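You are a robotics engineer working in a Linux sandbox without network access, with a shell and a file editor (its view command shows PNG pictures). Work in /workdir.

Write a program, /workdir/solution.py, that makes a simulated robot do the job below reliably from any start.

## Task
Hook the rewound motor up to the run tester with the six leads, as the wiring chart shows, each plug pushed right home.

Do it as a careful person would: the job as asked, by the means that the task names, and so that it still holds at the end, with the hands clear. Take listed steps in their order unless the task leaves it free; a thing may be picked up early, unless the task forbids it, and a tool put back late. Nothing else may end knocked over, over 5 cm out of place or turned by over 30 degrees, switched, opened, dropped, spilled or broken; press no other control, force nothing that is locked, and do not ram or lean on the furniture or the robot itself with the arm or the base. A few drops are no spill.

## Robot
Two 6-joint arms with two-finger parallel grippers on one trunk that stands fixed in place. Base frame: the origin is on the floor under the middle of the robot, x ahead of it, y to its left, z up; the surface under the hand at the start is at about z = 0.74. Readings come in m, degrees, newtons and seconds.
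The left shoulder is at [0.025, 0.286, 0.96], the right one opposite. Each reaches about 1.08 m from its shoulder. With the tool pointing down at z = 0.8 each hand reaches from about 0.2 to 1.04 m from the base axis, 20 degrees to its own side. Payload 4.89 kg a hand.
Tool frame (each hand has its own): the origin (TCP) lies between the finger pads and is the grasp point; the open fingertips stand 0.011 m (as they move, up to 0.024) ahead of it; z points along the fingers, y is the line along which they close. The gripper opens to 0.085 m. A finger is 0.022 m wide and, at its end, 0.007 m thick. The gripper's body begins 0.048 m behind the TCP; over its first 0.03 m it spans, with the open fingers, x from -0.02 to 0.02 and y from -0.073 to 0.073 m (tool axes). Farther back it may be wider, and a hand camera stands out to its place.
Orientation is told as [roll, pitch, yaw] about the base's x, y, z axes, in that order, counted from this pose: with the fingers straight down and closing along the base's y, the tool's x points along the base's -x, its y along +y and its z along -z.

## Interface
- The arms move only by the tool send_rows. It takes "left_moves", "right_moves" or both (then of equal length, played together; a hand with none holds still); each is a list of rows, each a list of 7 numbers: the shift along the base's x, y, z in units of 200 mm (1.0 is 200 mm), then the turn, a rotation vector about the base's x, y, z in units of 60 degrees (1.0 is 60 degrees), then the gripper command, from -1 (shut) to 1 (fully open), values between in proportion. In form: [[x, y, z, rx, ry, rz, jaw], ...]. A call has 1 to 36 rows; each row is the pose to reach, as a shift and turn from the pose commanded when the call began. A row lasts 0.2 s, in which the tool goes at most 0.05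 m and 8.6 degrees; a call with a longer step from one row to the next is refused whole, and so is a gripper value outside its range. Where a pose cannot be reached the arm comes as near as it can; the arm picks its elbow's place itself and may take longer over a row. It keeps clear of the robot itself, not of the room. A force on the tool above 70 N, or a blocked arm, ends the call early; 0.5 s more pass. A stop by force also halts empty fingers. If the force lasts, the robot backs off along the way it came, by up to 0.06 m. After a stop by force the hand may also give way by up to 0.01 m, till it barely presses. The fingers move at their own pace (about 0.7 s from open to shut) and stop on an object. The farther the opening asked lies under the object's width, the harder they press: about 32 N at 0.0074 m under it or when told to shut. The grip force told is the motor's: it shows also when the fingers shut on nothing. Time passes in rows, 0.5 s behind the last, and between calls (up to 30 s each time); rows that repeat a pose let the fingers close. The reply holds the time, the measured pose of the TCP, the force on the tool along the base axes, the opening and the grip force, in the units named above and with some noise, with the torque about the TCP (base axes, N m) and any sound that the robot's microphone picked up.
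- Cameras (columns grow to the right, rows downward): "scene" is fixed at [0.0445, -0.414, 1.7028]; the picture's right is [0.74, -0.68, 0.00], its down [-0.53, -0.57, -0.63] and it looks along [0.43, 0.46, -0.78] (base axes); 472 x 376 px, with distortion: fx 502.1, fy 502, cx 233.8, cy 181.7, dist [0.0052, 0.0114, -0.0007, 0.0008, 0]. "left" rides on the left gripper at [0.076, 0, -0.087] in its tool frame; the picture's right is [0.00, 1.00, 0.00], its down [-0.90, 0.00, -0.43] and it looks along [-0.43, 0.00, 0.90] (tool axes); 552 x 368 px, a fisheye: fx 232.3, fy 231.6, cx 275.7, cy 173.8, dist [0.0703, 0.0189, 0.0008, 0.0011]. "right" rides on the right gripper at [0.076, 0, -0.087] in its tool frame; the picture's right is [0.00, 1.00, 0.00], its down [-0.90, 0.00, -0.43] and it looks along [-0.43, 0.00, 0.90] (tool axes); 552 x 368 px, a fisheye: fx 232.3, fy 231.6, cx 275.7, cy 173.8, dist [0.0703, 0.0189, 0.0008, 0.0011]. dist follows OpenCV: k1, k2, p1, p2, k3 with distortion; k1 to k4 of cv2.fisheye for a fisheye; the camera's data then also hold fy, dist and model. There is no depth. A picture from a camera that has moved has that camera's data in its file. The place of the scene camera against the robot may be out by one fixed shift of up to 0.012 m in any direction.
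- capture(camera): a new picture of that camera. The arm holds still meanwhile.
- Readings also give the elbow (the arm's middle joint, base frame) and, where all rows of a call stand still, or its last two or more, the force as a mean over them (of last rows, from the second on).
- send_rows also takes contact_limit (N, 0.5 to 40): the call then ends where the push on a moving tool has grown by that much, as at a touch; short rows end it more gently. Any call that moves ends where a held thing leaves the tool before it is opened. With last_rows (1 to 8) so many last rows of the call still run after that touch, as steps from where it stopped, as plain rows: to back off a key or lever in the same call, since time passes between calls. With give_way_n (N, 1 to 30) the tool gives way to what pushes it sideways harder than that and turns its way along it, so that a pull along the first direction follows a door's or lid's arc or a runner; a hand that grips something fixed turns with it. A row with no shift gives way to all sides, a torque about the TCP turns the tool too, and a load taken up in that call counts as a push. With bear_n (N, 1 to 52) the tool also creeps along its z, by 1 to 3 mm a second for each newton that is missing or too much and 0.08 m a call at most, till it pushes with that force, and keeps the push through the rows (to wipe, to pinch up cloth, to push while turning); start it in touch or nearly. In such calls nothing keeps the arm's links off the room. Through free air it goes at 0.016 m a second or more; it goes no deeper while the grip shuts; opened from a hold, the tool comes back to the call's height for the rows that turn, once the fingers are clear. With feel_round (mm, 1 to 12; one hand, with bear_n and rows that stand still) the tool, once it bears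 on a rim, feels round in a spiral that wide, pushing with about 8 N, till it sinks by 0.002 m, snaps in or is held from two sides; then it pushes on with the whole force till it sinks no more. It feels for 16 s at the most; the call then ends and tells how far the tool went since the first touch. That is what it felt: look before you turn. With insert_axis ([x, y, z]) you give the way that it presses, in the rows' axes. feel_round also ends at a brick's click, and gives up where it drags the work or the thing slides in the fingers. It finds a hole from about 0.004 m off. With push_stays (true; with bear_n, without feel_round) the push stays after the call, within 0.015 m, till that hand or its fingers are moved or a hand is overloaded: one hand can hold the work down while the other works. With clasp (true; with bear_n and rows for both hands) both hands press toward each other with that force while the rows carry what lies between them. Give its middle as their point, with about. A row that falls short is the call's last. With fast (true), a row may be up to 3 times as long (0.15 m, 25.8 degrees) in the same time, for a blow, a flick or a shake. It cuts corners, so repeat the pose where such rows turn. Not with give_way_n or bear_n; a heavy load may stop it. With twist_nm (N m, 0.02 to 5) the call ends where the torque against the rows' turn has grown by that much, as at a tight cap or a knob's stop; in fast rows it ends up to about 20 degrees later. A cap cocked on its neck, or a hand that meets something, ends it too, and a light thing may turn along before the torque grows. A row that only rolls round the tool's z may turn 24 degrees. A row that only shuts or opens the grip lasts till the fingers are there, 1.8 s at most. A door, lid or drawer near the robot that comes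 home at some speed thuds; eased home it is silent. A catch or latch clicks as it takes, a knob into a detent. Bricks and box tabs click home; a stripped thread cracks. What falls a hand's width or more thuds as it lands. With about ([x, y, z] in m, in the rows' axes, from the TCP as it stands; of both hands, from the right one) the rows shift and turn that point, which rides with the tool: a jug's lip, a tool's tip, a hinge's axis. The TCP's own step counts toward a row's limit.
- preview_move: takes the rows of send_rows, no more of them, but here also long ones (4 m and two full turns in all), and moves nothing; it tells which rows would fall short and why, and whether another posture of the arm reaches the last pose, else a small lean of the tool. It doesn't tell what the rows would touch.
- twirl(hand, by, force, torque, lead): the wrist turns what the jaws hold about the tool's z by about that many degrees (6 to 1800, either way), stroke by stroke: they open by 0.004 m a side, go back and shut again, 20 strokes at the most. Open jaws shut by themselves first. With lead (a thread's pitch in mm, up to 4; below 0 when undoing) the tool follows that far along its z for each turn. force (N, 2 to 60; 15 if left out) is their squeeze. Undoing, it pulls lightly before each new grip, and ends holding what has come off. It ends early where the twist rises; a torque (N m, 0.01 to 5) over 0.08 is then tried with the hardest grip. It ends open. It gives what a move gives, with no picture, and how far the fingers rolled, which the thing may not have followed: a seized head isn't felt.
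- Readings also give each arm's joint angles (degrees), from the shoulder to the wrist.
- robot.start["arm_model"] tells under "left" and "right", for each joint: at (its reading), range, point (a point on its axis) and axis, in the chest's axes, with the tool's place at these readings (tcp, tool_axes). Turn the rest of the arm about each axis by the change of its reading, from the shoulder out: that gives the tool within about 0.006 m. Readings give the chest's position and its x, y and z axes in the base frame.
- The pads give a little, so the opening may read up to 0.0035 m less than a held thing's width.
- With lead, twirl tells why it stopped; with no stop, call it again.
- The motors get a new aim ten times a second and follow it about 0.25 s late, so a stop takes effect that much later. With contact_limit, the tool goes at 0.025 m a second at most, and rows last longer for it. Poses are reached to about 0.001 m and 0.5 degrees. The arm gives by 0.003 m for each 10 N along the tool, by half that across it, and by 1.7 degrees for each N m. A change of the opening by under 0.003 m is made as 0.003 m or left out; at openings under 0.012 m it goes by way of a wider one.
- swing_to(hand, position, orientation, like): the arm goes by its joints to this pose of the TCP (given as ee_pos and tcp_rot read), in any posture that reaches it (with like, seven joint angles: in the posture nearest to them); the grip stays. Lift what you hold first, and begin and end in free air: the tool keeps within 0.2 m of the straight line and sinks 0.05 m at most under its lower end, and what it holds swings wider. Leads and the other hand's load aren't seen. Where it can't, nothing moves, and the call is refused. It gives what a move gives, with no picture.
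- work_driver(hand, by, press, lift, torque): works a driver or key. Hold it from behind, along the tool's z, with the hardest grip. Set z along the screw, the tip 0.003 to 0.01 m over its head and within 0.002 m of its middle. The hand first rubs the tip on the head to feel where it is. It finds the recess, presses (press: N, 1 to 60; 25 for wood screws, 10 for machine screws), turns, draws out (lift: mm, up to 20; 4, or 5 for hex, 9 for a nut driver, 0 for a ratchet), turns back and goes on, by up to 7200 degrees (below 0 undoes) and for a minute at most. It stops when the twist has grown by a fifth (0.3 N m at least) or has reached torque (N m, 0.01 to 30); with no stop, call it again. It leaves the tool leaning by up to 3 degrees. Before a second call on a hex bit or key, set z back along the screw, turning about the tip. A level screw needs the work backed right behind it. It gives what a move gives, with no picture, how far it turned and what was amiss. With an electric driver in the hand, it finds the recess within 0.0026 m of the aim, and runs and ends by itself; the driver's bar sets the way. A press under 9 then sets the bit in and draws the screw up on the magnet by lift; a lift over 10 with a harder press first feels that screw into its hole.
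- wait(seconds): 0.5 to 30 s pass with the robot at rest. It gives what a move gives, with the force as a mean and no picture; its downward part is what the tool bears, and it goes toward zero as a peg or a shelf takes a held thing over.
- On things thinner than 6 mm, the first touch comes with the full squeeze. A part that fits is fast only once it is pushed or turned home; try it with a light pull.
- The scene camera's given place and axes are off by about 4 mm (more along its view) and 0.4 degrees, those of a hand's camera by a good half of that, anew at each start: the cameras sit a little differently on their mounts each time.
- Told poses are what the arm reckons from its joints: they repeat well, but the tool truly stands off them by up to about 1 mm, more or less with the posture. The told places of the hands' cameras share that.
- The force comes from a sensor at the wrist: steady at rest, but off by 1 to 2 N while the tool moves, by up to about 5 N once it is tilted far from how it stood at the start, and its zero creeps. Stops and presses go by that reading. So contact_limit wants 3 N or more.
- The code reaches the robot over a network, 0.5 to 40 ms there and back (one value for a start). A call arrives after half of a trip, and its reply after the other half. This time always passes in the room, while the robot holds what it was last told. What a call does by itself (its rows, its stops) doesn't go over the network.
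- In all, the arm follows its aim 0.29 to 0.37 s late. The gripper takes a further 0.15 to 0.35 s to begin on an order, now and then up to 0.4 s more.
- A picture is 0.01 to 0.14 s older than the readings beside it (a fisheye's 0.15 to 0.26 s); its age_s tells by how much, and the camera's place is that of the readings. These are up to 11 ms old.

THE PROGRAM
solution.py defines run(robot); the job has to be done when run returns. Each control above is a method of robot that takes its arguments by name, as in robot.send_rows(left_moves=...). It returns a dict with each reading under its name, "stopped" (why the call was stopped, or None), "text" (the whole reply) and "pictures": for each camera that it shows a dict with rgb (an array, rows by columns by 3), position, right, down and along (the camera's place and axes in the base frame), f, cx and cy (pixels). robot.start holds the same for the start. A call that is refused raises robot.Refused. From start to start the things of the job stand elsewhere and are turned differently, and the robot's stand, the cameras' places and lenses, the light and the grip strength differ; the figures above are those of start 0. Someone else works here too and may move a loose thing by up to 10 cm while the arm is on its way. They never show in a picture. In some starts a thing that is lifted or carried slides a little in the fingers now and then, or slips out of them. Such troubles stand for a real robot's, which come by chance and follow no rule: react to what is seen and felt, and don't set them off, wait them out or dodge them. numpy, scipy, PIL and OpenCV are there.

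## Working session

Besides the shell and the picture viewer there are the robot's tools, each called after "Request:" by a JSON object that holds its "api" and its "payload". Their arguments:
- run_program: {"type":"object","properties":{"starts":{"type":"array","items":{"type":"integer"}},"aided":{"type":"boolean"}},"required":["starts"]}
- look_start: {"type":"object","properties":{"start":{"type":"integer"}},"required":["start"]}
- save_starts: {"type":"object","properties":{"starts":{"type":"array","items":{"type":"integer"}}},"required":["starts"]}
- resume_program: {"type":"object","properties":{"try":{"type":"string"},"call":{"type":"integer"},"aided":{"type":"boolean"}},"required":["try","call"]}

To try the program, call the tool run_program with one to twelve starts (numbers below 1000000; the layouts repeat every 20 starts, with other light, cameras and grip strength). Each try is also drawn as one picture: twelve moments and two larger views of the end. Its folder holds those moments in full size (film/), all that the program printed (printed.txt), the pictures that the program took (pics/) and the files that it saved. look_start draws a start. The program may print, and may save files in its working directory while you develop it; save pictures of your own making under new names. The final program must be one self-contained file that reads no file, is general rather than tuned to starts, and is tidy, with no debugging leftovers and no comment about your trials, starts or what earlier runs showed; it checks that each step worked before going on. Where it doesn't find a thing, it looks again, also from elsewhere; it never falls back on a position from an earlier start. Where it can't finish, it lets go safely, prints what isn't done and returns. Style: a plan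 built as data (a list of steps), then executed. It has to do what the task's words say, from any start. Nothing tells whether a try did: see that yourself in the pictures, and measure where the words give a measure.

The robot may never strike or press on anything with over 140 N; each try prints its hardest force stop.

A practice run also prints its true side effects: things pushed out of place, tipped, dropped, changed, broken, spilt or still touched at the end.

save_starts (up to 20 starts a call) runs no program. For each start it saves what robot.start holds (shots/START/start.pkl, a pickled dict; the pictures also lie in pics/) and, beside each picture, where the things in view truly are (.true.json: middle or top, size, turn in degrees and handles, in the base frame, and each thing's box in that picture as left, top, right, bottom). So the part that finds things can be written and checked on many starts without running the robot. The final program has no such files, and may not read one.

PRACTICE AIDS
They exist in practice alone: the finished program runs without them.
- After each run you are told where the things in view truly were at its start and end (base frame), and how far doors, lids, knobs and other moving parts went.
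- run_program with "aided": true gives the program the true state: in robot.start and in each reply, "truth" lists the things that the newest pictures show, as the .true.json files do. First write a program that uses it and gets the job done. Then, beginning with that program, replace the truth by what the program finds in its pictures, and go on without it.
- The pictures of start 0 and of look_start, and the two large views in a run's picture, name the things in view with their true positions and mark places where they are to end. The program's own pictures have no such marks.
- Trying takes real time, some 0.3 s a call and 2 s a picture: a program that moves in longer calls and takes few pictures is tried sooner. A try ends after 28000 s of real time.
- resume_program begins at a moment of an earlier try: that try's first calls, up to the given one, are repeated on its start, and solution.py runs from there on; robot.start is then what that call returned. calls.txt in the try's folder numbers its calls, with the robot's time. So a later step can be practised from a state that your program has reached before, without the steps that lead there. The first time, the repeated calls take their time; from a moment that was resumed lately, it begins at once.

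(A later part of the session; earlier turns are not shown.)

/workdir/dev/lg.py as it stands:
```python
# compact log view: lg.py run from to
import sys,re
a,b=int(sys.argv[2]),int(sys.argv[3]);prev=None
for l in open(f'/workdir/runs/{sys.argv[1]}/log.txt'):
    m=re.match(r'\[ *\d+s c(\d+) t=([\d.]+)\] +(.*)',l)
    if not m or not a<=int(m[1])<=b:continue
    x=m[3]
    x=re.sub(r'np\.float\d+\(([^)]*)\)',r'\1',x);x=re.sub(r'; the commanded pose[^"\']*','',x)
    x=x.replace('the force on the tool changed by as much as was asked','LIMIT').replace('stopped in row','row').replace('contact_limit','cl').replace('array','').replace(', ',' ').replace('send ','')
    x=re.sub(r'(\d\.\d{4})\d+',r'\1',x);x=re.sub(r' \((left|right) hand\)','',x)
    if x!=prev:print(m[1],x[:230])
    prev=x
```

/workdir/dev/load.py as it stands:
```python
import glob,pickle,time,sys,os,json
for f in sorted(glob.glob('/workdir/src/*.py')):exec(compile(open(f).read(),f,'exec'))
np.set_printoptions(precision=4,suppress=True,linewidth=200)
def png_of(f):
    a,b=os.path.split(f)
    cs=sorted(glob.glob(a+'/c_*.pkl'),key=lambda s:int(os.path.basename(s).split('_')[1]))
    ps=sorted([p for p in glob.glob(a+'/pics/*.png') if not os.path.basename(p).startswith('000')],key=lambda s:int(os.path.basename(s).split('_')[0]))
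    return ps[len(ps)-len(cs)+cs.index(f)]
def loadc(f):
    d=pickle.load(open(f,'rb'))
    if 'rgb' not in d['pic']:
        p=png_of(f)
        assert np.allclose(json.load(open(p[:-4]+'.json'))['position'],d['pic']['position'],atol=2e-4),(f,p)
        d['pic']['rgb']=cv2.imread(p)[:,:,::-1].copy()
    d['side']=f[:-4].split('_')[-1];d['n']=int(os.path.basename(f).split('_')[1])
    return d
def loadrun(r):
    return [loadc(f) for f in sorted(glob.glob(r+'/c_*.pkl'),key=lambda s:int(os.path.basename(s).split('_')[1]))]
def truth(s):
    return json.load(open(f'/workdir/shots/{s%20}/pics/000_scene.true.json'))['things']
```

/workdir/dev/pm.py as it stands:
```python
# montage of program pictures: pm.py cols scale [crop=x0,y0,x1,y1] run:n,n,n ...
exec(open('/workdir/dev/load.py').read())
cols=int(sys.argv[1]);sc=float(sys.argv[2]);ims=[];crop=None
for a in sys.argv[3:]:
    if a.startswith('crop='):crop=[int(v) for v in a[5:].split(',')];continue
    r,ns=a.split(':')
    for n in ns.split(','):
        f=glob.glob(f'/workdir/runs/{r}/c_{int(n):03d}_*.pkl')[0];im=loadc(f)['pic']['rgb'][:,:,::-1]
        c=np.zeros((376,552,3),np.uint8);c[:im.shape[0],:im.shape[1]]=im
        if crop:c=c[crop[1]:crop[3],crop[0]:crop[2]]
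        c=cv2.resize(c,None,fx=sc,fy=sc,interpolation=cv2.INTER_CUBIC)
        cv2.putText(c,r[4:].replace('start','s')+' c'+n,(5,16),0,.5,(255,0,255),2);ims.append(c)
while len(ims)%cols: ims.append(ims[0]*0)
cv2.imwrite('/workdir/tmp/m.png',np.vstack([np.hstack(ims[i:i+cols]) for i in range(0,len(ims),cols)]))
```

Request:
{"api": "run_program", "payload": {"starts": [60,44,69,50,73,54,57,59]}}

```text
start 60: the program ran to its end; ended at 1337 s after 967 calls; force stops 0; side effects: none; picture: runs/028_start60/film.png
truly, at the start (base frame, m): red lead middle [0.454, -0.227, 0.743]; red plug middle [0.393, -0.089, 0.746], turned 16.0 degrees; red plug middle [0.431, -0.077, 0.746], turned -165.0 degrees; yellow lead middle [0.382, 0.259, 0.743]; yellow plug middle [0.337, 0.118, 0.746], turned 34.0 degrees; yellow plug middle [0.316, 0.122, 0.746], turned 164.0 degrees; blue lead middle [0.61, -0.378, 0.742]; blue plug middle [0.46, -0.392, 0.746], turned -93.0 degrees; blue plug middle [0.461, -0.352, 0.746], turned 89.0 degrees; green lead middle [0.406, 0.149, 0.743]; green plug middle [0.455, 0.005, 0.746], turned 10.0 degrees; green plug middle [0.416, 0.001, 0.746], turned 9.0 degrees; white lead middle [0.399, -0.128, 0.742]; white plug middle [0.322, 0.002, 0.746], turned -157.0 degrees; white plug middle [0.358, 0.018, 0.746], turned 25.0 degrees; white lead middle [0.478, 0.408, 0.742]
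truly, at the end (base frame, m): red lead middle [0.445, 0.143, 0.815]; red plug middle [0.527, 0.232, 0.902], turned 144.0 degrees; red plug middle [0.496, 0.0, 0.792], turned 103.0 degrees; yellow lead middle [0.439, 0.106, 0.813]; yellow plug middle [0.524, 0.19, 0.902], turned 141.0 degrees; yellow plug middle [0.504, -0.035, 0.792], turned -76.0 degrees; blue lead middle [0.467, 0.081, 0.832]; blue plug middle [0.513, -0.07, 0.792], turned -76.0 degrees; blue plug middle [0.521, 0.148, 0.902], turned 53.0 degrees; green lead middle [0.499, 0.059, 0.862]; green plug middle [0.573, 0.228, 0.902], turned 38.0 degrees; green plug middle [0.521, -0.105, 0.792], turned 103.0 degrees; white lead middle [0.531, 0.018, 0.87]; white plug middle [0.57, 0.186, 0.902], turned 11.0 degrees; white plug middle [0.529, -0.14, 0.792], turned 103.0 degrees; white lead middle [0.539, -0.029, 0.872]
12 plugged

start 44: the program ran to its end; ended at 1133 s after 825 calls; force stops 0; side effects: none; picture: runs/028_start44/film.png
truly, at the start (base frame, m): red lead middle [0.509, -0.188, 0.742]; red plug middle [0.496, -0.038, 0.746], turned 177.0 degrees; red plug middle [0.536, -0.04, 0.746], turned -2.0 degrees; yellow lead middle [0.54, 0.387, 0.742]; yellow plug middle [0.558, 0.237, 0.746], turned -1.0 degrees; yellow plug middle [0.518, 0.237, 0.746], turned -180.0 degrees; blue lead middle [0.713, -0.33, 0.742]; blue plug middle [0.568, -0.286, 0.746], turned -115.0 degrees; blue plug middle [0.585, -0.249, 0.746], turned 66.0 degrees; green lead middle [0.492, 0.217, 0.742]; green plug middle [0.545, 0.075, 0.746], turned 13.0 degrees; green plug middle [0.506, 0.067, 0.746], turned -166.0 degrees; white lead middle [0.458, -0.012, 0.742]; white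 plug middle [0.41, 0.125, 0.746], turned -156.0 degrees; white plug middle [0.447, 0.141, 0.746], turned 25.0 degrees; white lead middle [0.727, 0.544, 0.742]
truly, at the end (base frame, m): red lead middle [0.625, 0.125, 0.842]; red plug middle [0.664, 0.253, 0.902], turned -171.0 degrees; red plug middle [0.607, 0.055, 0.792], turned -96.0 degrees; yellow lead middle [0.593, 0.158, 0.818]; yellow plug middle [0.603, 0.019, 0.792], turned 83.0 degrees; yellow plug middle [0.672, 0.212, 0.902], turned 1.0 degrees; blue lead middle [0.588, 0.121, 0.82]; blue plug middle [0.599, -0.017, 0.792], turned -96.0 degrees; blue plug middle [0.68, 0.171, 0.902], turned -20.0 degrees; green lead middle [0.612, 0.096, 0.866]; green plug middle [0.595, -0.053, 0.792], turned 83.0 degrees; green plug middle [0.709, 0.262, 0.902], turned 17.0 degrees; white lead middle [0.639, 0.063, 0.865]; white plug middle [0.717, 0.221, 0.902], turned -5.0 degrees; white plug middle [0.591, -0.089, 0.792], turned -96.0 degrees; white lead middle [0.625, 0.048, 0.848]
12 plugged

start 69: the program ran to its end; ended at 1346 s after 931 calls; force stops 0; side effects: none; picture: runs/028_start69/film.png
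truly, at the start (base frame, m): red lead middle [0.39, -0.232, 0.742]; red plug middle [0.417, -0.083, 0.746], turned 162.0 degrees; red plug middle [0.455, -0.096, 0.746], turned -17.0 degrees; yellow lead middle [0.264, 0.22, 0.73]; yellow plug middle [0.342, 0.095, 0.746], turned 27.0 degrees; yellow plug middle [0.305, 0.076, 0.746], turned 27.0 degrees; blue lead middle [0.617, -0.359, 0.742]; blue plug middle [0.466, -0.342, 0.746], turned -104.0 degrees; blue plug middle [0.476, -0.303, 0.746], turned 77.0 degrees; green lead middle [0.465, 0.155, 0.742]; green plug middle [0.465, 0.003, 0.746], turned -31.0 degrees; green plug middle [0.431, 0.023, 0.746], turned 150.0 degrees; white lead middle [0.281, -0.243, 0.74]; white plug middle [0.312, -0.095, 0.746], turned -20.0 degrees; white plug middle [0.35, -0.108, 0.746], turned -20.0 degrees; white lead middle [0.531, 0.388, 0.742]
truly, at the end (base frame, m): red lead middle [0.461, 0.152, 0.814]; red plug middle [0.493, 0.012, 0.792], turned 92.0 degrees; red plug middle [0.522, 0.217, 0.902], turned 10.0 degrees; yellow lead middle [0.46, 0.109, 0.816]; yellow plug middle [0.494, -0.024, 0.792], turned 92.0 degrees; yellow plug middle [0.527, 0.175, 0.902], turned 13.0 degrees; blue lead middle [0.475, 0.066, 0.817]; blue plug middle [0.496, -0.06, 0.792], turned -87.0 degrees; blue plug middle [0.533, 0.134, 0.902], turned 12.0 degrees; green lead middle [0.499, 0.06, 0.857]; green plug middle [0.497, -0.096, 0.792], turned -87.0 degrees; green plug middle [0.568, 0.223, 0.902], turned -152.0 degrees; white lead middle [0.507, -0.003, 0.853]; white plug middle [0.573, 0.181, 0.902], turned 126.0 degrees; white plug middle [0.499, -0.132, 0.792], turned -88.0 degrees; white lead middle [0.505, 0.003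, 0.847]
12 plugged

start 50: the program ran to its end; ended at 3610 s after 2285 calls; force stops 1, the hardest at 165 N; side effects: test lead2 a on the floor; test lead2 b on the floor; picture: runs/028_start50/film.png
truly, at the start (base frame, m): red lead middle [0.688, -0.221, 0.742]; red plug middle [0.633, -0.08, 0.746], turned -167.0 degrees; red plug middle [0.672, -0.071, 0.746], turned 14.0 degrees; yellow lead middle [0.491, 0.253, 0.742]; yellow plug middle [0.549, 0.113, 0.746], turned 16.0 degrees; yellow plug middle [0.511, 0.103, 0.746], turned 16.0 degrees; blue lead middle [0.69, -0.441, 0.742]; blue plug middle [0.552, -0.378, 0.746], turned -122.0 degrees; blue plug middle [0.573, -0.344, 0.746], turned 59.0 degrees; green lead middle [0.67, 0.26, 0.742]; green plug middle [0.653, 0.11, 0.746], turned -14.0 degrees; green plug middle [0.614, 0.12, 0.746], turned 167.0 degrees; white lead middle [0.608, -0.123, 0.742]; white plug middle [0.574, 0.024, 0.746], turned -175.0 degrees; white plug middle [0.614, 0.028, 0.746], turned 6.0 degrees; white lead middle [0.872, 0.49, 0.742]
truly, at the end (base frame, m): red lead middle [0.66, 0.119, 0.801]; red plug middle [0.738, 0.207, 0.902], turned 152.0 degrees; red plug middle [0.724, -0.005, 0.792], turned -86.0 degrees; yellow lead middle [0.354, 0.341, 0.004]; yellow plug middle [0.536, 0.268, 0.006], turned 22.0 degrees; blue lead middle [0.705, 0.035, 0.835]; blue plug middle [0.734, 0.124, 0.902], turned 0.0 degrees; blue plug middle [0.726, -0.077, 0.792], turned 92.0 degrees; green lead middle [0.735, 0.03, 0.873]; green plug middle [0.728, -0.113, 0.792], turned 92.0 degrees; green plug middle [0.784, 0.205, 0.902], turned -22.0 degrees; white lead middle [0.72, 0.011, 0.859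]; white plug middle [0.729, -0.149, 0.792], turned 92.0 degrees; white plug middle [0.782, 0.163, 0.902], turned -178.0 degrees; white lead middle [0.692, -0.016, 0.869]; white plug middle [0.731, -0.184, 0.792], turned 92.0 degrees
Not done: plug_tester yellow: no part of the lead can be taken
Not done: plug_motor yellow: its other end is not in the tester
10 plugged

start 73: the program ran to its end; ended at 1138 s after 802 calls; force stops 0; side effects: none; picture: runs/028_start73/film.png
truly, at the start (base frame, m): red lead middle [0.493, -0.173, 0.742]; red plug middle [0.448, -0.036, 0.746], turned -155.0 degrees; red plug middle [0.484, -0.019, 0.746], turned 26.0 degrees; yellow lead middle [0.298, 0.256, 0.742]; yellow plug middle [0.357, 0.117, 0.746], turned 15.0 degrees; yellow plug middle [0.318, 0.107, 0.746], turned -164.0 degrees; blue lead middle [0.672, -0.378, 0.742]; blue plug middle [0.522, -0.358, 0.746], turned -106.0 degrees; blue plug middle [0.533, -0.319, 0.746], turned 75.0 degrees; green lead middle [0.418, 0.199, 0.742]; green plug middle [0.466, 0.056, 0.746], turned 11.0 degrees; green plug middle [0.427, 0.048, 0.746], turned -168.0 degrees; white lead middle [0.305, -0.229, 0.742]; white plug middle [0.309, -0.078, 0.746], turned 171.0 degrees; white plug middle [0.348, -0.084, 0.746], turned -8.0 degrees; white lead middle [0.644, 0.519, 0.742]
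truly, at the end (base frame, m): red lead middle [0.49, 0.146, 0.815]; red plug middle [0.54, 0.0, 0.792], turned 76.0 degrees; red plug middle [0.545, 0.198, 0.902], turned 5.0 degrees; yellow lead middle [0.479, 0.109, 0.813]; yellow plug middle [0.535, -0.035, 0.792], turned -98.0 degrees; yellow plug middle [0.546, 0.157, 0.902], turned -124.0 degrees; blue lead middle [0.485, 0.079, 0.821]; blue plug middle [0.53, -0.071, 0.792], turned -94.0 degrees; blue plug middle [0.547, 0.114, 0.902], turned 1.0 degrees; green lead middle [0.542, 0.044, 0.857]; green plug middle [0.591, 0.2, 0.902], turned 77.0 degrees; green plug middle [0.525, -0.106, 0.792], turned 67.0 degrees; white lead middle [0.535, 0.016, 0.851]; white plug middle [0.592, 0.158, 0.902], turned 154.0 degrees; white plug middle [0.52, -0.142, 0.792], turned 82.0 degrees; white lead middle [0.521, -0.011, 0.849]
12 plugged

start 54: the program ran to its end; ended at 1163 s after 825 calls; force stops 0; side effects: none; picture: runs/028_start54/film.png
truly, at the start (base frame, m): red lead middle [0.465, -0.207, 0.742]; red plug middle [0.414, -0.064, 0.746], turned -168.0 degrees; red plug middle [0.453, -0.056, 0.746], turned 13.0 degrees; yellow lead middle [0.338, 0.226, 0.742]; yellow plug middle [0.364, 0.077, 0.746], turned 2.0 degrees; yellow plug middle [0.324, 0.076, 0.746], turned -177.0 degrees; blue lead middle [0.638, -0.387, 0.742]; blue plug middle [0.506, -0.459, 0.746], turned -69.0 degrees; blue plug middle [0.492, -0.422, 0.746], turned 112.0 degrees; green lead middle [0.444, 0.17, 0.742]; green plug middle [0.453, 0.019, 0.746], turned -4.0 degrees; green plug middle [0.413, 0.022, 0.746], turned 177.0 degrees; white lead middle [0.303, -0.179, 0.742]; white plug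 middle [0.325, -0.029, 0.746], turned 164.0 degrees; white plug middle [0.364, -0.04, 0.746], turned -15.0 degrees; white lead middle [0.525, 0.349, 0.742]
truly, at the end (base frame, m): red lead middle [0.459, 0.091, 0.817]; red plug middle [0.481, -0.047, 0.792], turned -83.0 degrees; red plug middle [0.537, 0.174, 0.902], turned 13.0 degrees; yellow lead middle [0.458, 0.058, 0.817]; yellow plug middle [0.485, -0.082, 0.792], turned -83.0 degrees; yellow plug middle [0.544, 0.133, 0.902], turned -107.0 degrees; blue lead middle [0.486, 0.012, 0.817]; blue plug middle [0.489, -0.118, 0.792], turned -83.0 degrees; blue plug middle [0.551, 0.091, 0.902], turned 13.0 degrees; green lead middle [0.51, 0.014, 0.868]; green plug middle [0.494, -0.154, 0.792], turned 97.0 degrees; green plug middle [0.582, 0.182, 0.902], turned -166.0 degrees; white lead middle [0.54, -0.041, 0.878]; white plug middle [0.589, 0.14, 0.902], turned 31.0 degrees; white plug middle [0.498, -0.19, 0.792], turned -83.0 degrees; white lead middle [0.53, -0.071, 0.871]
12 plugged

start 57: the program ran to its end; ended at 1352 s after 939 calls; force stops 0; side effects: none; picture: runs/028_start57/film.png
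truly, at the start (base frame, m): red lead middle [0.442, -0.302, 0.743]; red plug middle [0.465, -0.161, 0.746], turned -179.0 degrees; red plug middle [0.48, -0.151, 0.746], turned 170.0 degrees; yellow lead middle [0.413, 0.174, 0.742]; yellow plug middle [0.401, 0.023, 0.746], turned -12.0 degrees; yellow plug middle [0.362, 0.032, 0.746], turned 169.0 degrees; blue lead middle [0.656, -0.405, 0.742]; blue plug middle [0.54, -0.502, 0.746], turned -58.0 degrees; blue plug middle [0.518, -0.468, 0.746], turned 123.0 degrees; green lead middle [0.476, 0.125, 0.742]; green plug middle [0.497, -0.025, 0.746], turned 0.0 degrees; green plug middle [0.457, -0.025, 0.746], turned -179.0 degrees; white lead middle [0.416, -0.217, 0.743]; white plug middle [0.384, -0.072, 0.746], turned -169.0 degrees; white plug middle [0.407, -0.067, 0.746], turned -171.0 degrees; white lead middle [0.571, 0.455, 0.742]
truly, at the end (base frame, m): red lead middle [0.532, 0.128, 0.826]; red plug middle [0.587, 0.185, 0.902], turned -91.0 degrees; red plug middle [0.562, -0.034, 0.792], turned 80.0 degrees; yellow lead middle [0.492, 0.069, 0.82]; yellow plug middle [0.582, 0.143, 0.902], turned 135.0 degrees; yellow plug middle [0.554, -0.07, 0.792], turned -100.0 degrees; blue lead middle [0.518, 0.038, 0.814]; blue plug middle [0.547, -0.105, 0.792], turned -102.0 degrees; blue plug middle [0.577, 0.102, 0.902], turned -28.0 degrees; green lead middle [0.58, 0.025, 0.862]; green plug middle [0.539, -0.14, 0.792], turned -103.0 degrees; green plug middle [0.632, 0.179, 0.902], turned 159.0 degrees; white lead middle [0.553, -0.002, 0.846]; white plug middle [0.531, -0.175, 0.792], turned -102.0 degrees; white plug middle [0.627, 0.138, 0.902], turned -131.0 degrees; white lead middle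 [0.549, -0.045, 0.863]
12 plugged

start 59: the program ran to its end; ended at 1162 s after 807 calls; force stops 0; side effects: none; picture: runs/028_start59/film.png
truly, at the start (base frame, m): red lead middle [0.545, -0.343, 0.742]; red plug middle [0.518, -0.207, 0.746], turned -155.0 degrees; red plug middle [0.554, -0.19, 0.746], turned 26.0 degrees; yellow lead middle [0.394, 0.157, 0.742]; yellow plug middle [0.459, 0.02, 0.746], turned 18.0 degrees; yellow plug middle [0.421, 0.008, 0.746], turned 18.0 degrees; blue lead middle [0.722, -0.372, 0.742]; blue plug middle [0.578, -0.416, 0.746], turned -81.0 degrees; blue plug middle [0.571, -0.377, 0.746], turned 100.0 degrees; green lead middle [0.555, 0.12, 0.742]; green plug middle [0.546, -0.03, 0.746], turned -11.0 degrees; green plug middle [0.507, -0.023, 0.746], turned 170.0 degrees; white lead middle [0.357, -0.306, 0.724]; white plug middle [0.418, -0.172, 0.746], turned -36.0 degrees; white plug middle [0.451, -0.196, 0.746], turned -36.0 degrees; white lead middle [0.599, 0.391, 0.742]
truly, at the end (base frame, m): red lead middle [0.586, 0.048, 0.811]; red plug middle [0.624, -0.102, 0.792], turned -100.0 degrees; red plug middle [0.649, 0.101, 0.902], turned -19.0 degrees; yellow lead middle [0.592, 0.019, 0.817]; yellow plug middle [0.618, -0.137, 0.792], turned 79.0 degrees; yellow plug middle [0.658, 0.06, 0.902], turned 12.0 degrees; blue lead middle [0.593, -0.028, 0.817]; blue plug middle [0.612, -0.173, 0.792], turned -99.0 degrees; blue plug middle [0.666, 0.019, 0.902], turned -24.0 degrees; green lead middle [0.641, -0.062, 0.861]; green plug middle [0.694, 0.11, 0.902], turned 31.0 degrees; green plug middle [0.605, -0.208, 0.792], turned 79.0 degrees; white lead middle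 [0.635, -0.115, 0.854]; white plug middle [0.703, 0.069, 0.902], turned 157.0 degrees; white plug middle [0.599, -0.244, 0.792], turned -100.0 degrees; white lead middle [0.63, -0.106, 0.85]
12 plugged
```

```bash
cd /workdir; python dev/sum.py 028 | cut -c1-420; grep -n -i "stopped\|force stop\|blocked" runs/028_start50/log.txt | cut -c1-400 | head
```

```text
## 028_start44
  392 tester green: 404 fingers did not get lead x2 | 418 B | 421 TOW
## 028_start50
  106 motor red: 126 lead slipped out of fingers | 143 B | 155 fingers did not get lead | 161 B | 175 fingers did not get lead | 181 B | 186 TOW | 238 plug did not go home
  305 tester yellow: 320 lead slipped out of fingers | 377 B | 377 TOW | 386 no part of lead can be taken | 431 B | 431 TOW | 439 no part of lead can be taken | 497 B | 497 TOW | 506 no part of lead can be taken | 551 B | 551 TOW | 559 no part of lead can be taken | 617 B | 617 TOW | 626 no part of lead can be taken | 671 B | 671 TOW | 679 no part of lead can be taken | 737 B | 737 TOW | 746 no part of lead can be ta
  755 tester blue: 755 B | 755 TOW
  899 tester green: 911 fingers did not get lead | 912 B | 926 fingers did not get lead | 927 B | 939 fingers did not get lead | 940 B | 943 TOW | 977 B
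  1299 motor w2: 1336 plug did not go home x2 | 1395 B | 1447 plug did not go home x2 | 1529 B x2 | 1572 TOW | 1591 no plug of lead can be taken | 1627 plug did not go home | 1641 B | 1646 TOW | 1671 B | 1674 TOW | 1699 no plug of lead can be taken | 1714 B | 1725 fingers did not get lead
  1726 tester yellow: 1769 B | 1769 TOW | 1769 no part of lead can be taken | 1825 B | 1825 TOW | 1828 no part of lead can be taken | 1871 B | 1871 TOW | 1871 no part of lead can be taken | 1927 B | 1927 TOW | 1930 no part of lead can be taken | 1973 B | 1973 TOW | 1973 no part of lead can be taken | 2029 B | 2029 TOW | 2036 no part of lead can be taken | 2079 B | 2079 TOW | 2079 no part of lead can be taken | 2135 B
  2147 motor w2: 2215 plug did not go home
## 028_start54
  383 tester green: 386 B | 398 fingers did not get lead | 402 B | 405 TOW | 423 fingers did not get lead | 424 B | 427 TOW
## 028_start57
  42 tester red: 42 B | 47 TOW
  139 motor red: 183 plug did not go home | 198 B
  504 tester green: 507 B | 519 fingers did not get lead | 520 B | 523 TOW
## 028_start59
  496 tester w1: 496 B
## 028_start60
  161 tester yellow: 173 fingers did not get lead x2 | 187 B
  372 motor blue: 393 lead slipped out of fingers | 406 B x2
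  503 tester green: 506 B | 518 fingers did not get lead | 522 B | 525 TOW | 540 cord is caught | 549 B | 552 TOW
## 028_start69
  374 tester green: 374 B | 377 TOW | 398 fingers did not get lead | 399 B | 402 TOW | 426 fingers did not get lead | 440 B | 440 TOW | 458 cord is caught | 467 B | 470 TOW
  633 tester w1: 633 B
## 028_start73
  513 tester w1: 513 B
55:[   51s c48 t=62.7]   send R8 p=[0.6708, -0.0872, 0.7644] r=[0.2, 45.2, -106.4] F=[-0.1, -0.4, -0.8] o=0.0308 {'contact_limit': 4} ["stopped in row 8 (right hand): the force on the tool changed by as much as was asked; the commanded pose now lies on the row's line, as far along as the tool go"]
89:[  130s c78 t=106.2]   send L8 p=[0.8046, -0.0457, 0.884] r=[-0.1, 0.0, -60.0] F=[0.3, 0.0, 1.0] o=0.0 {'contact_limit': 4} ["stopped in row 8 (left hand): the force on the tool changed by as much as was asked; the commanded pose now lies on the row's line, as far along as the tool got"]
96:[  153s c83 t=115.4]   send R2 p=[0.6981, -0.0082, 0.8105] r=[-13.2, 42.7, 172.7] F=[0.2, 0.9, -0.7] o=0.0117 {'bear_n': 10, 'feel_round': 5} ['the right tool went since the first touch: [0.0053, -0.0003, 0.0019]', 'stopped in row 2 (right hand): it sank and bears again, or is held from two sides; the commanded pose is now the measured one']
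153:[  259s c121 t=173.8]   send R8 p=[0.5966, -0.4185, 0.763] r=[0.2, 54.9, 108.8] F=[0.4, -1.1, 1.8] o=0.0209 {'contact_limit': 4} ["stopped in row 8 (right hand): the force on the tool changed by as much as was asked; the commanded pose now lies on the row's line, as far along as the tool go"]
159:[  266s c126 t=177.4]   send R3 p=[0.5967, -0.4184, 0.8626] r=[0.2, 54.8, 108.9] F=[0.7, -0.2, 0.7] o=0.0  ['stopped in row 3 (right hand): the held thing left the tool; the commanded pose is now the measured one']
196:[  292s c150 t=212.6]   send R8 p=[0.6057, -0.4186, 0.7696] r=[-0.3, 35.4, 98.9] F=[-0.4, -0.8, 2.3] o=0.0209 {'contact_limit': 4} ["stopped in row 7 (right hand): the force on the tool changed by as much as was asked; the commanded pose now lies on the row's line, as far along as the tool go"]
200:[  301s c153 t=216.6]   send R8 p=[0.6068, -0.4177, 0.7694] r=[0.2, 34.8, 98.8] F=[-0.4, -0.9, 2.2] o=0.0156 {'contact_limit': 4} ["stopped in row 7 (right hand): the force on the tool changed by as much as was asked; the commanded pose now lies on the row's line, as far along as the tool go"]
228:[  323s c170 t=243.1]   send R8 p=[0.6097, -0.4248, 0.7699] r=[0.3, 19.8, 100.6] F=[-0.4, -0.6, 1.6] o=0.0209 {'contact_limit': 4} ["stopped in row 7 (right hand): the force on the tool changed by as much as was asked; the commanded pose now lies on the row's line, as far along as the tool go"]
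232:[  332s c173 t=247.4]   send R8 p=[0.609, -0.4247, 0.77] r=[-0.2, 20.0, 100.4] F=[-0.2, -0.6, 1.9] o=0.0156 {'contact_limit': 4} ["stopped in row 7 (right hand): the force on the tool changed by as much as was asked; the commanded pose now lies on the row's line, as far along as the tool go"]
265:[  359s c193 t=279.0]   send R8 p=[0.5986, -0.398, 0.7644] r=[-0.1, 4.1, -50.2] F=[-0.8, -0.1, 0.7] o=0.0288 {'contact_limit': 4} ["stopped in row 8 (right hand): the force on the tool changed by as much as was asked; the commanded pose now lies on the row's line, as far along as the tool go"]
```

```bash
cd /workdir && grep "stopped" runs/028_start50/log.txt | grep -v "as much as was asked\|it sank\|held thing" | cut -c1-420; grep -i "force" runs/028_start50/calls.txt | head -5; python dev/lg.py 028_start50 305 324 | cut -c1-200
```

```text
[ 5055s c2196 t=3483.0]   send R1 p=[0.7636, 0.1189, 0.9475] r=[-0.3, -48.2, -4.8] F=[-5.9, 5.0, -0.1] o=0.0136  ['stopped in row 1 (right hand): the force on the tool passed its limit at 165 N (the readings are from after the stop); the commanded pose is now the measured on']
305 cap right
305 ===== plug_tester yellow
305 far cost right 0.33
306 prev   ['every row is in reach']
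307 R19 p=[0.4965 0.1616 0.8757] r=[-0.2 11.9 105.1] F=[-0.3 -0.5 0.4] o=0.0209  
308 cap right
308 shown yellow [(([0.5476 0.1179]) -75 0.97) (([0.5091 0.1075]) -75 0.97)]
308 grasp right 0.33 [0.5091 0.1075] -75 tilt 45 spin 10 skew 0 (0.0 0)
309 prev   ['every row is in reach']
310 R6 p=[0.5047 0.1216 0.8242] r=[0.1 44.8 105.2] F=[-0.1 -0.1 1.5] o=0.0209  
311 R4 p=[0.505 0.1218 0.78] r=[-0.4 45.1 104.8] F=[0.2 -0.2 1.5] o=0.0209  
312 R8 p=[0.5051 0.1222 0.765] r=[-0.3 45.1 104.9] F=[-0.2 -0.8 2.5] o=0.0209 {'cl': 4} ["row 8: LIMIT's line as far along as the tool go"]
312 touch 0.6
313 R1 p=[0.505 0.1222 0.7659] r=[-0.4 45.0 104.8] F=[0.2 -0.6 1.2] o=0.0209  
314 R1 p=[0.505 0.1222 0.766] r=[-0.4 45.0 104.8] F=[-0.1 -0.6 1.4] o=0.0117  
315 cap right
315 spot [-0.175 -0.43 ] 0.014
316 prev   ['every row is in reach']
317 R3 p=[0.5059 0.1211 0.8066] r=[-0.1 27.2 104.9] F=[-0.1 -0.6 0.4] o=0.0117  
318 R2 p=[0.5057 0.1218 0.8254] r=[0.1 12.3 104.9] F=[0.0 -0.5 0.0] o=0.0117  
319 prev   ['every row is in reach']
320 R3 p=[0.5054 0.1214 0.9218] r=[0.1 12.2 104.9] F=[-0.4 -0.7 0.6] o=0.0  ['heard: thud' 'row 3: the held thing left the tool']
320 SETBACK ('yellow',) the lead slipped out of the fingers 
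321 cap scene
322 R1 p=[0.5054 0.1214 0.9219] r=[0.1 12.3 104.9] F=[-0.4 -0.3 -0.1] o=0.0209  ['heard: thud thud thud']
323 R5 p=[0.5055 0.1212 0.9825] r=[0.1 12.2 104.9] F=[-0.5 -0.2 -0.2] o=0.0209  
323 ===== plug_tester yellow
324 prev   ['every row is in reach']
```

View /workdir/runs/028_start50/film.png

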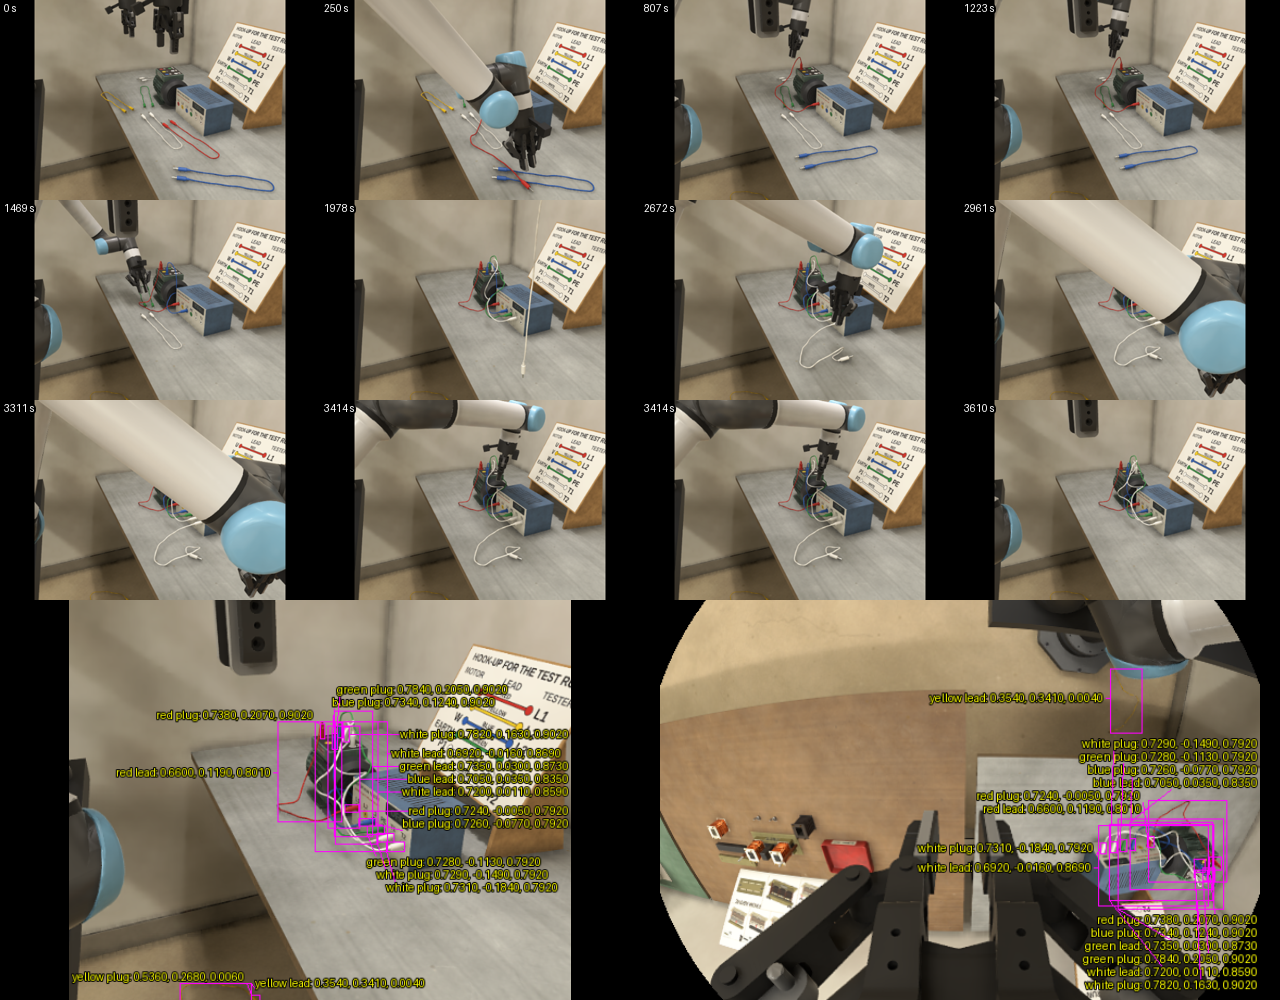

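```bash
cd /workdir && python dev/lg.py 028_start50 2178 2204 | grep -v prev | cut -c1-220; python dev/ins.py 028_start50 | tail -9; grep -h "left the tool\|slipped" runs/02[348]_start*/log.txt | grep -v SETBACK | cut -c1-120
```

```text
2178 R1 p=[0.7569 0.119 0.9713] r=[0.0 -44.9 -4.3] F=[1.0 -0.5 0.2] o=0.0117  
2179 R5 p=[0.7577 0.1183 0.9408] r=[0.0 -44.9 -4.2] F=[1.1 -0.6 0.4] o=0.0117  
2180 cap right
2181 R2 p=[0.7566 0.1187 0.9256] r=[-0.3 -46.6 -4.3] F=[0.3 -1.1 1.7] o=0.0117 {'bear_n': 10 'feel_round': 5} ['the right tool went since the first touch: [-0.0007 0.0004 -0.0096]' 'row 2: it sank and bears again or is h
2181 tip [  0.7  -0.4 -10.2] 1.3
2182 R1 p=[0.7563 0.1186 0.9255] r=[-0.2 -46.9 -4.5] F=[0.1 -1.0 6.9] o=0.0117  
2182 tip [  0.7  -0.5 -10.2] 6.5
2183 R1 p=[0.7561 0.1186 0.9252] r=[-0.1 -47.3 -4.6] F=[0.5 -1.0 11.5] o=0.0117  
2183 tip [  0.8  -0.5 -10.3] 11.1
2184 R1 p=[0.7563 0.1186 0.9247] r=[0.0 -47.4 -4.7] F=[-1.2 -1.0 14.4] o=0.0117  
2184 tip [  1.1  -0.4 -10.8] 14.0
2185 R1 p=[0.7563 0.1185 0.9247] r=[0.1 -47.4 -4.7] F=[0.7 -0.2 1.0] o=0.0117  
2186 R2 p=[0.7563 0.1184 0.9262] r=[0.0 -47.1 -4.7] F=[-0.4 -0.8 -4.6] o=0.0117  
2186 pull 5.0
2187 R1 p=[0.7564 0.1185 0.9268] r=[0.1 -47.3 -4.7] F=[1.2 -0.7 2.7] o=0.0117  
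2188 R1 p=[0.7562 0.1184 0.9261] r=[0.1 -47.3 -4.8] F=[0.3 -0.5 0.8] o=0.0185  
2189 R4 p=[0.7672 0.1176 0.9523] r=[0.1 -47.2 -4.8] F=[0.4 -0.1 -2.3] o=0.0185  
2190 R1 p=[0.7673 0.1176 0.9525] r=[0.2 -47.3 -4.8] F=[1.3 -0.6 0.4] o=0.0064  
2190 tip [ 1.8 -0.3 -9. ] 0.0
2191 R1 p=[0.7671 0.1176 0.9525] r=[0.3 -47.5 -4.9] F=[1.2 -0.6 4.9] o=0.0064  
2191 tip [ 1.9 -0.3 -9. ] 4.5
2192 R1 p=[0.767 0.1178 0.9516] r=[0.2 -47.6 -4.9] F=[0.9 -1.0 9.6] o=0.0064  
2192 tip [ 1.9 -0.2 -9.9] 9.2
2193 R1 p=[0.7664 0.1177 0.9508] r=[0.2 -47.7 -5.0] F=[0.7 -1.2 14.0] o=0.0064  
2193 tip [  1.4  -0.3 -10.6] 13.6
2194 R1 p=[0.7663 0.1179 0.9503] r=[0.3 -48.0 -5.1] F=[1.0 -1.5 18.0] o=0.0064  
2194 tip [  1.6  -0.1 -11.1] 17.6
2195 R1 p=[0.7662 0.1178 0.9498] r=[0.5 -48.2 -5.2] F=[-1.3 -1.8 23.3] o=0.0064  
2195 tip [  1.8  -0.  -11.5] 22.9
2196 R1 p=[0.7636 0.1189 0.9475] r=[-0.3 -48.2 -4.8] F=[-5.9 5.0 -0.1] o=0.0136  ['row 1: the force on the tool passed its limit at 165 N (the readings are from after the stop)']
2196 tip [ -0.9   0.2 -13.8] -0.5
2197 R1 p=[0.7636 0.1188 0.9474] r=[0.3 -48.2 -5.0] F=[-6.1 4.0 3.1] o=0.0136  
2197 tip [ -0.9   0.6 -13.9] 2.7
2198 R1 p=[0.7632 0.119 0.9468] r=[0.6 -48.6 -5.2] F=[-5.3 5.7 7.6] o=0.0136  
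2198 tip [ -0.8   1.  -14.5] 7.2
2199 R1 p=[0.7633 0.119 0.9459] r=[0.8 -48.9 -5.4] F=[-4.7 5.9 11.7] o=0.0136  
2199 tip [ -0.3   1.2 -15.3] 11.3
2200 R1 p=[0.7629 0.1191 0.9453] r=[1.0 -49.2 -5.5] F=[-4.9 5.3 16.1] o=0.0136  
2200 tip [ -0.4   1.4 -15.8] 15.7
2201 R1 p=[0.7627 0.1191 0.9448] r=[1.2 -49.5 -5.7] F=[-5.6 4.7 20.5] o=0.0136  
2201 tip [ -0.2   1.5 -16.3] 20.1
2202 R1 p=[0.7629 0.1192 0.9444] r=[1.2 -49.6 -5.8] F=[-9.1 2.1 24.2] o=0.0136  
2202 tip [  0.1   1.6 -16.6] 23.8
2203 R1 p=[0.7629 0.1191 0.9443] r=[1.4 -49.8 -5.9] F=[-7.5 4.5 25.9] o=0.0141  
2203 tip [  0.4   1.7 -16.7] 25.5
2204 R1 p=[0.7633 0.119 0.9465] r=[1.6 -49.7 -5.8] F=[-5.7 3.5 1.6] o=0.0132  
1209 motor first wh t55 s15 k-10 feel 14s ok [  0.8  -0.4 -14.9] Fmax 1 end 14.9  | 
1285 tester second  t45 s20 k10 feel  7s ok [13.7 -1.   0.9] Fmax 10 end 17.2  | 
1332 motor second w t55 s0 k-20 feel 18s NO [ 3.   3.9 -4.2]  NOSNAP | 
1377 motor second w t55 s0 k-10 feel 18s NO [ 1.6 -5.3 -5.5]  NOSNAP | 
1444 motor second w t45 s0 k0 feel 18s NO [ 0.9 -5.5 -2.7]  NOSNAP | 
1488 motor second w t55 s0 k0 feel 18s NO [ 5.1  0.2 -8.2] Fmax 14 end 17.8 NOSNAP | 
1623 motor second w t45 s0 k-30 feel 18s NO [ 4.7 -3.8 -6.4]  NOSNAP | 
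2181 motor second w t45 s0 k-10 feel  4s ok [  0.7  -0.4 -10.2] Fmax 26 end 16.7 NOSNAP | 
2261 motor second w t55 s0 k10 feel  5s ok [  0.9  -0.9 -10. ] Fmax 20 end 16.6  | 
[ 1396s c396 t=555.8]   send R2 p=[0.4035, -0.0066, 0.8259] r=[-0.1, 12.2, 87.0] F=[0.2, 0.6, 0.5] o=0.0  ['stopped in r
[ 2707s c741 t=1007.1]   send R3 p=[0.4837, -0.4499, 0.861] r=[0.2, 54.8, 111.3] F=[0.2, -1.8, 0.1] o=0.0  ['heard: thud
[ 2058s c564 t=763.9]   send L2 p=[0.6011, 0.5104, 0.827] r=[-0.2, 2.2, -0.8] F=[-0.2, -0.4, -0.6] o=0.0  ['stopped in r
[   77s c53 t=67.8]   send R3 p=[0.4973, -0.0421, 0.8074] r=[-0.1, 27.4, -95.9] F=[-0.9, 0.3, 0.2] o=0.0  ['stopped in r
[  266s c126 t=177.4]   send R3 p=[0.5967, -0.4184, 0.8626] r=[0.2, 54.8, 108.9] F=[0.7, -0.2, 0.7] o=0.0  ['stopped in 
[  735s c320 t=484.1]   send R3 p=[0.5054, 0.1214, 0.9218] r=[0.1, 12.2, 104.9] F=[-0.4, -0.7, 0.6] o=0.0  ['heard: thud
[  891s c393 t=543.8]   send R3 p=[0.4067, -0.3807, 0.8691] r=[-0.4, 54.9, 88.8] F=[-1.1, -0.2, 1.1] o=0.0  ['heard: thu
```

```bash
cd /workdir && grep "cap right" runs/028_start50/log.txt | sed 's/.* c\([0-9]*\) .*/\1/' | awk '$1>1325&&$1<1500 || $1>2175' | tr '\n' ' '; python dev/pm.py 3 2.4 crop=130,20,420,290 028_start50:1331,1333,1376,1443,2180,2260
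```

```text
1331 1335 1355 1362 1376 1380 1400 1407 1422 1429 1443 1446 1466 1473 1487 2180 2208 2237 2244 2260 2282 Traceback (most recent call last):
  File "/workdir/dev/pm.py", line 8, in <module>
    f=glob.glob(f'/workdir/runs/{r}/c_{int(n):03d}_*.pkl')[0];im=loadc(f)['pic']['rgb'][:,:,::-1]
      ~~~~~~~~~~~~~~~~~~~~~~~~~~~~~~~~~~~~~~~~~~~~~~~~~~~~^^^
IndexError: list index out of range
```

View /workdir/tmp/m.png

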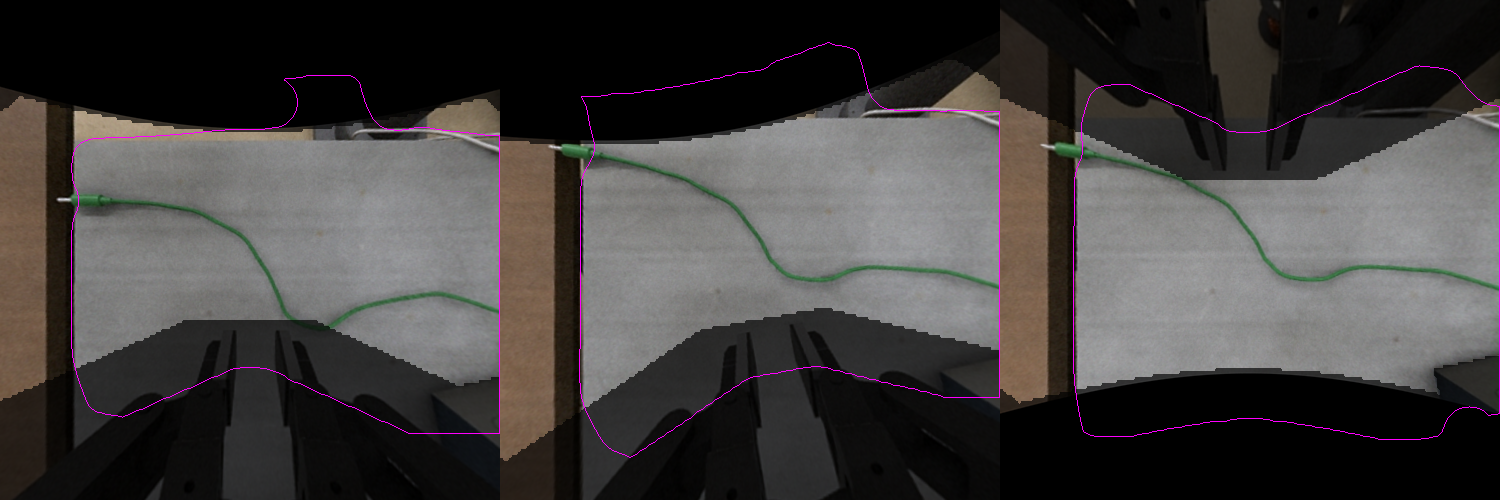

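```bash
cd /workdir && python dev/pm.py 4 1.9 crop=130,20,420,290 028_start50:1331,1335,1376,1443,1487,2180,2208,2260
```

```text
(no output)
```

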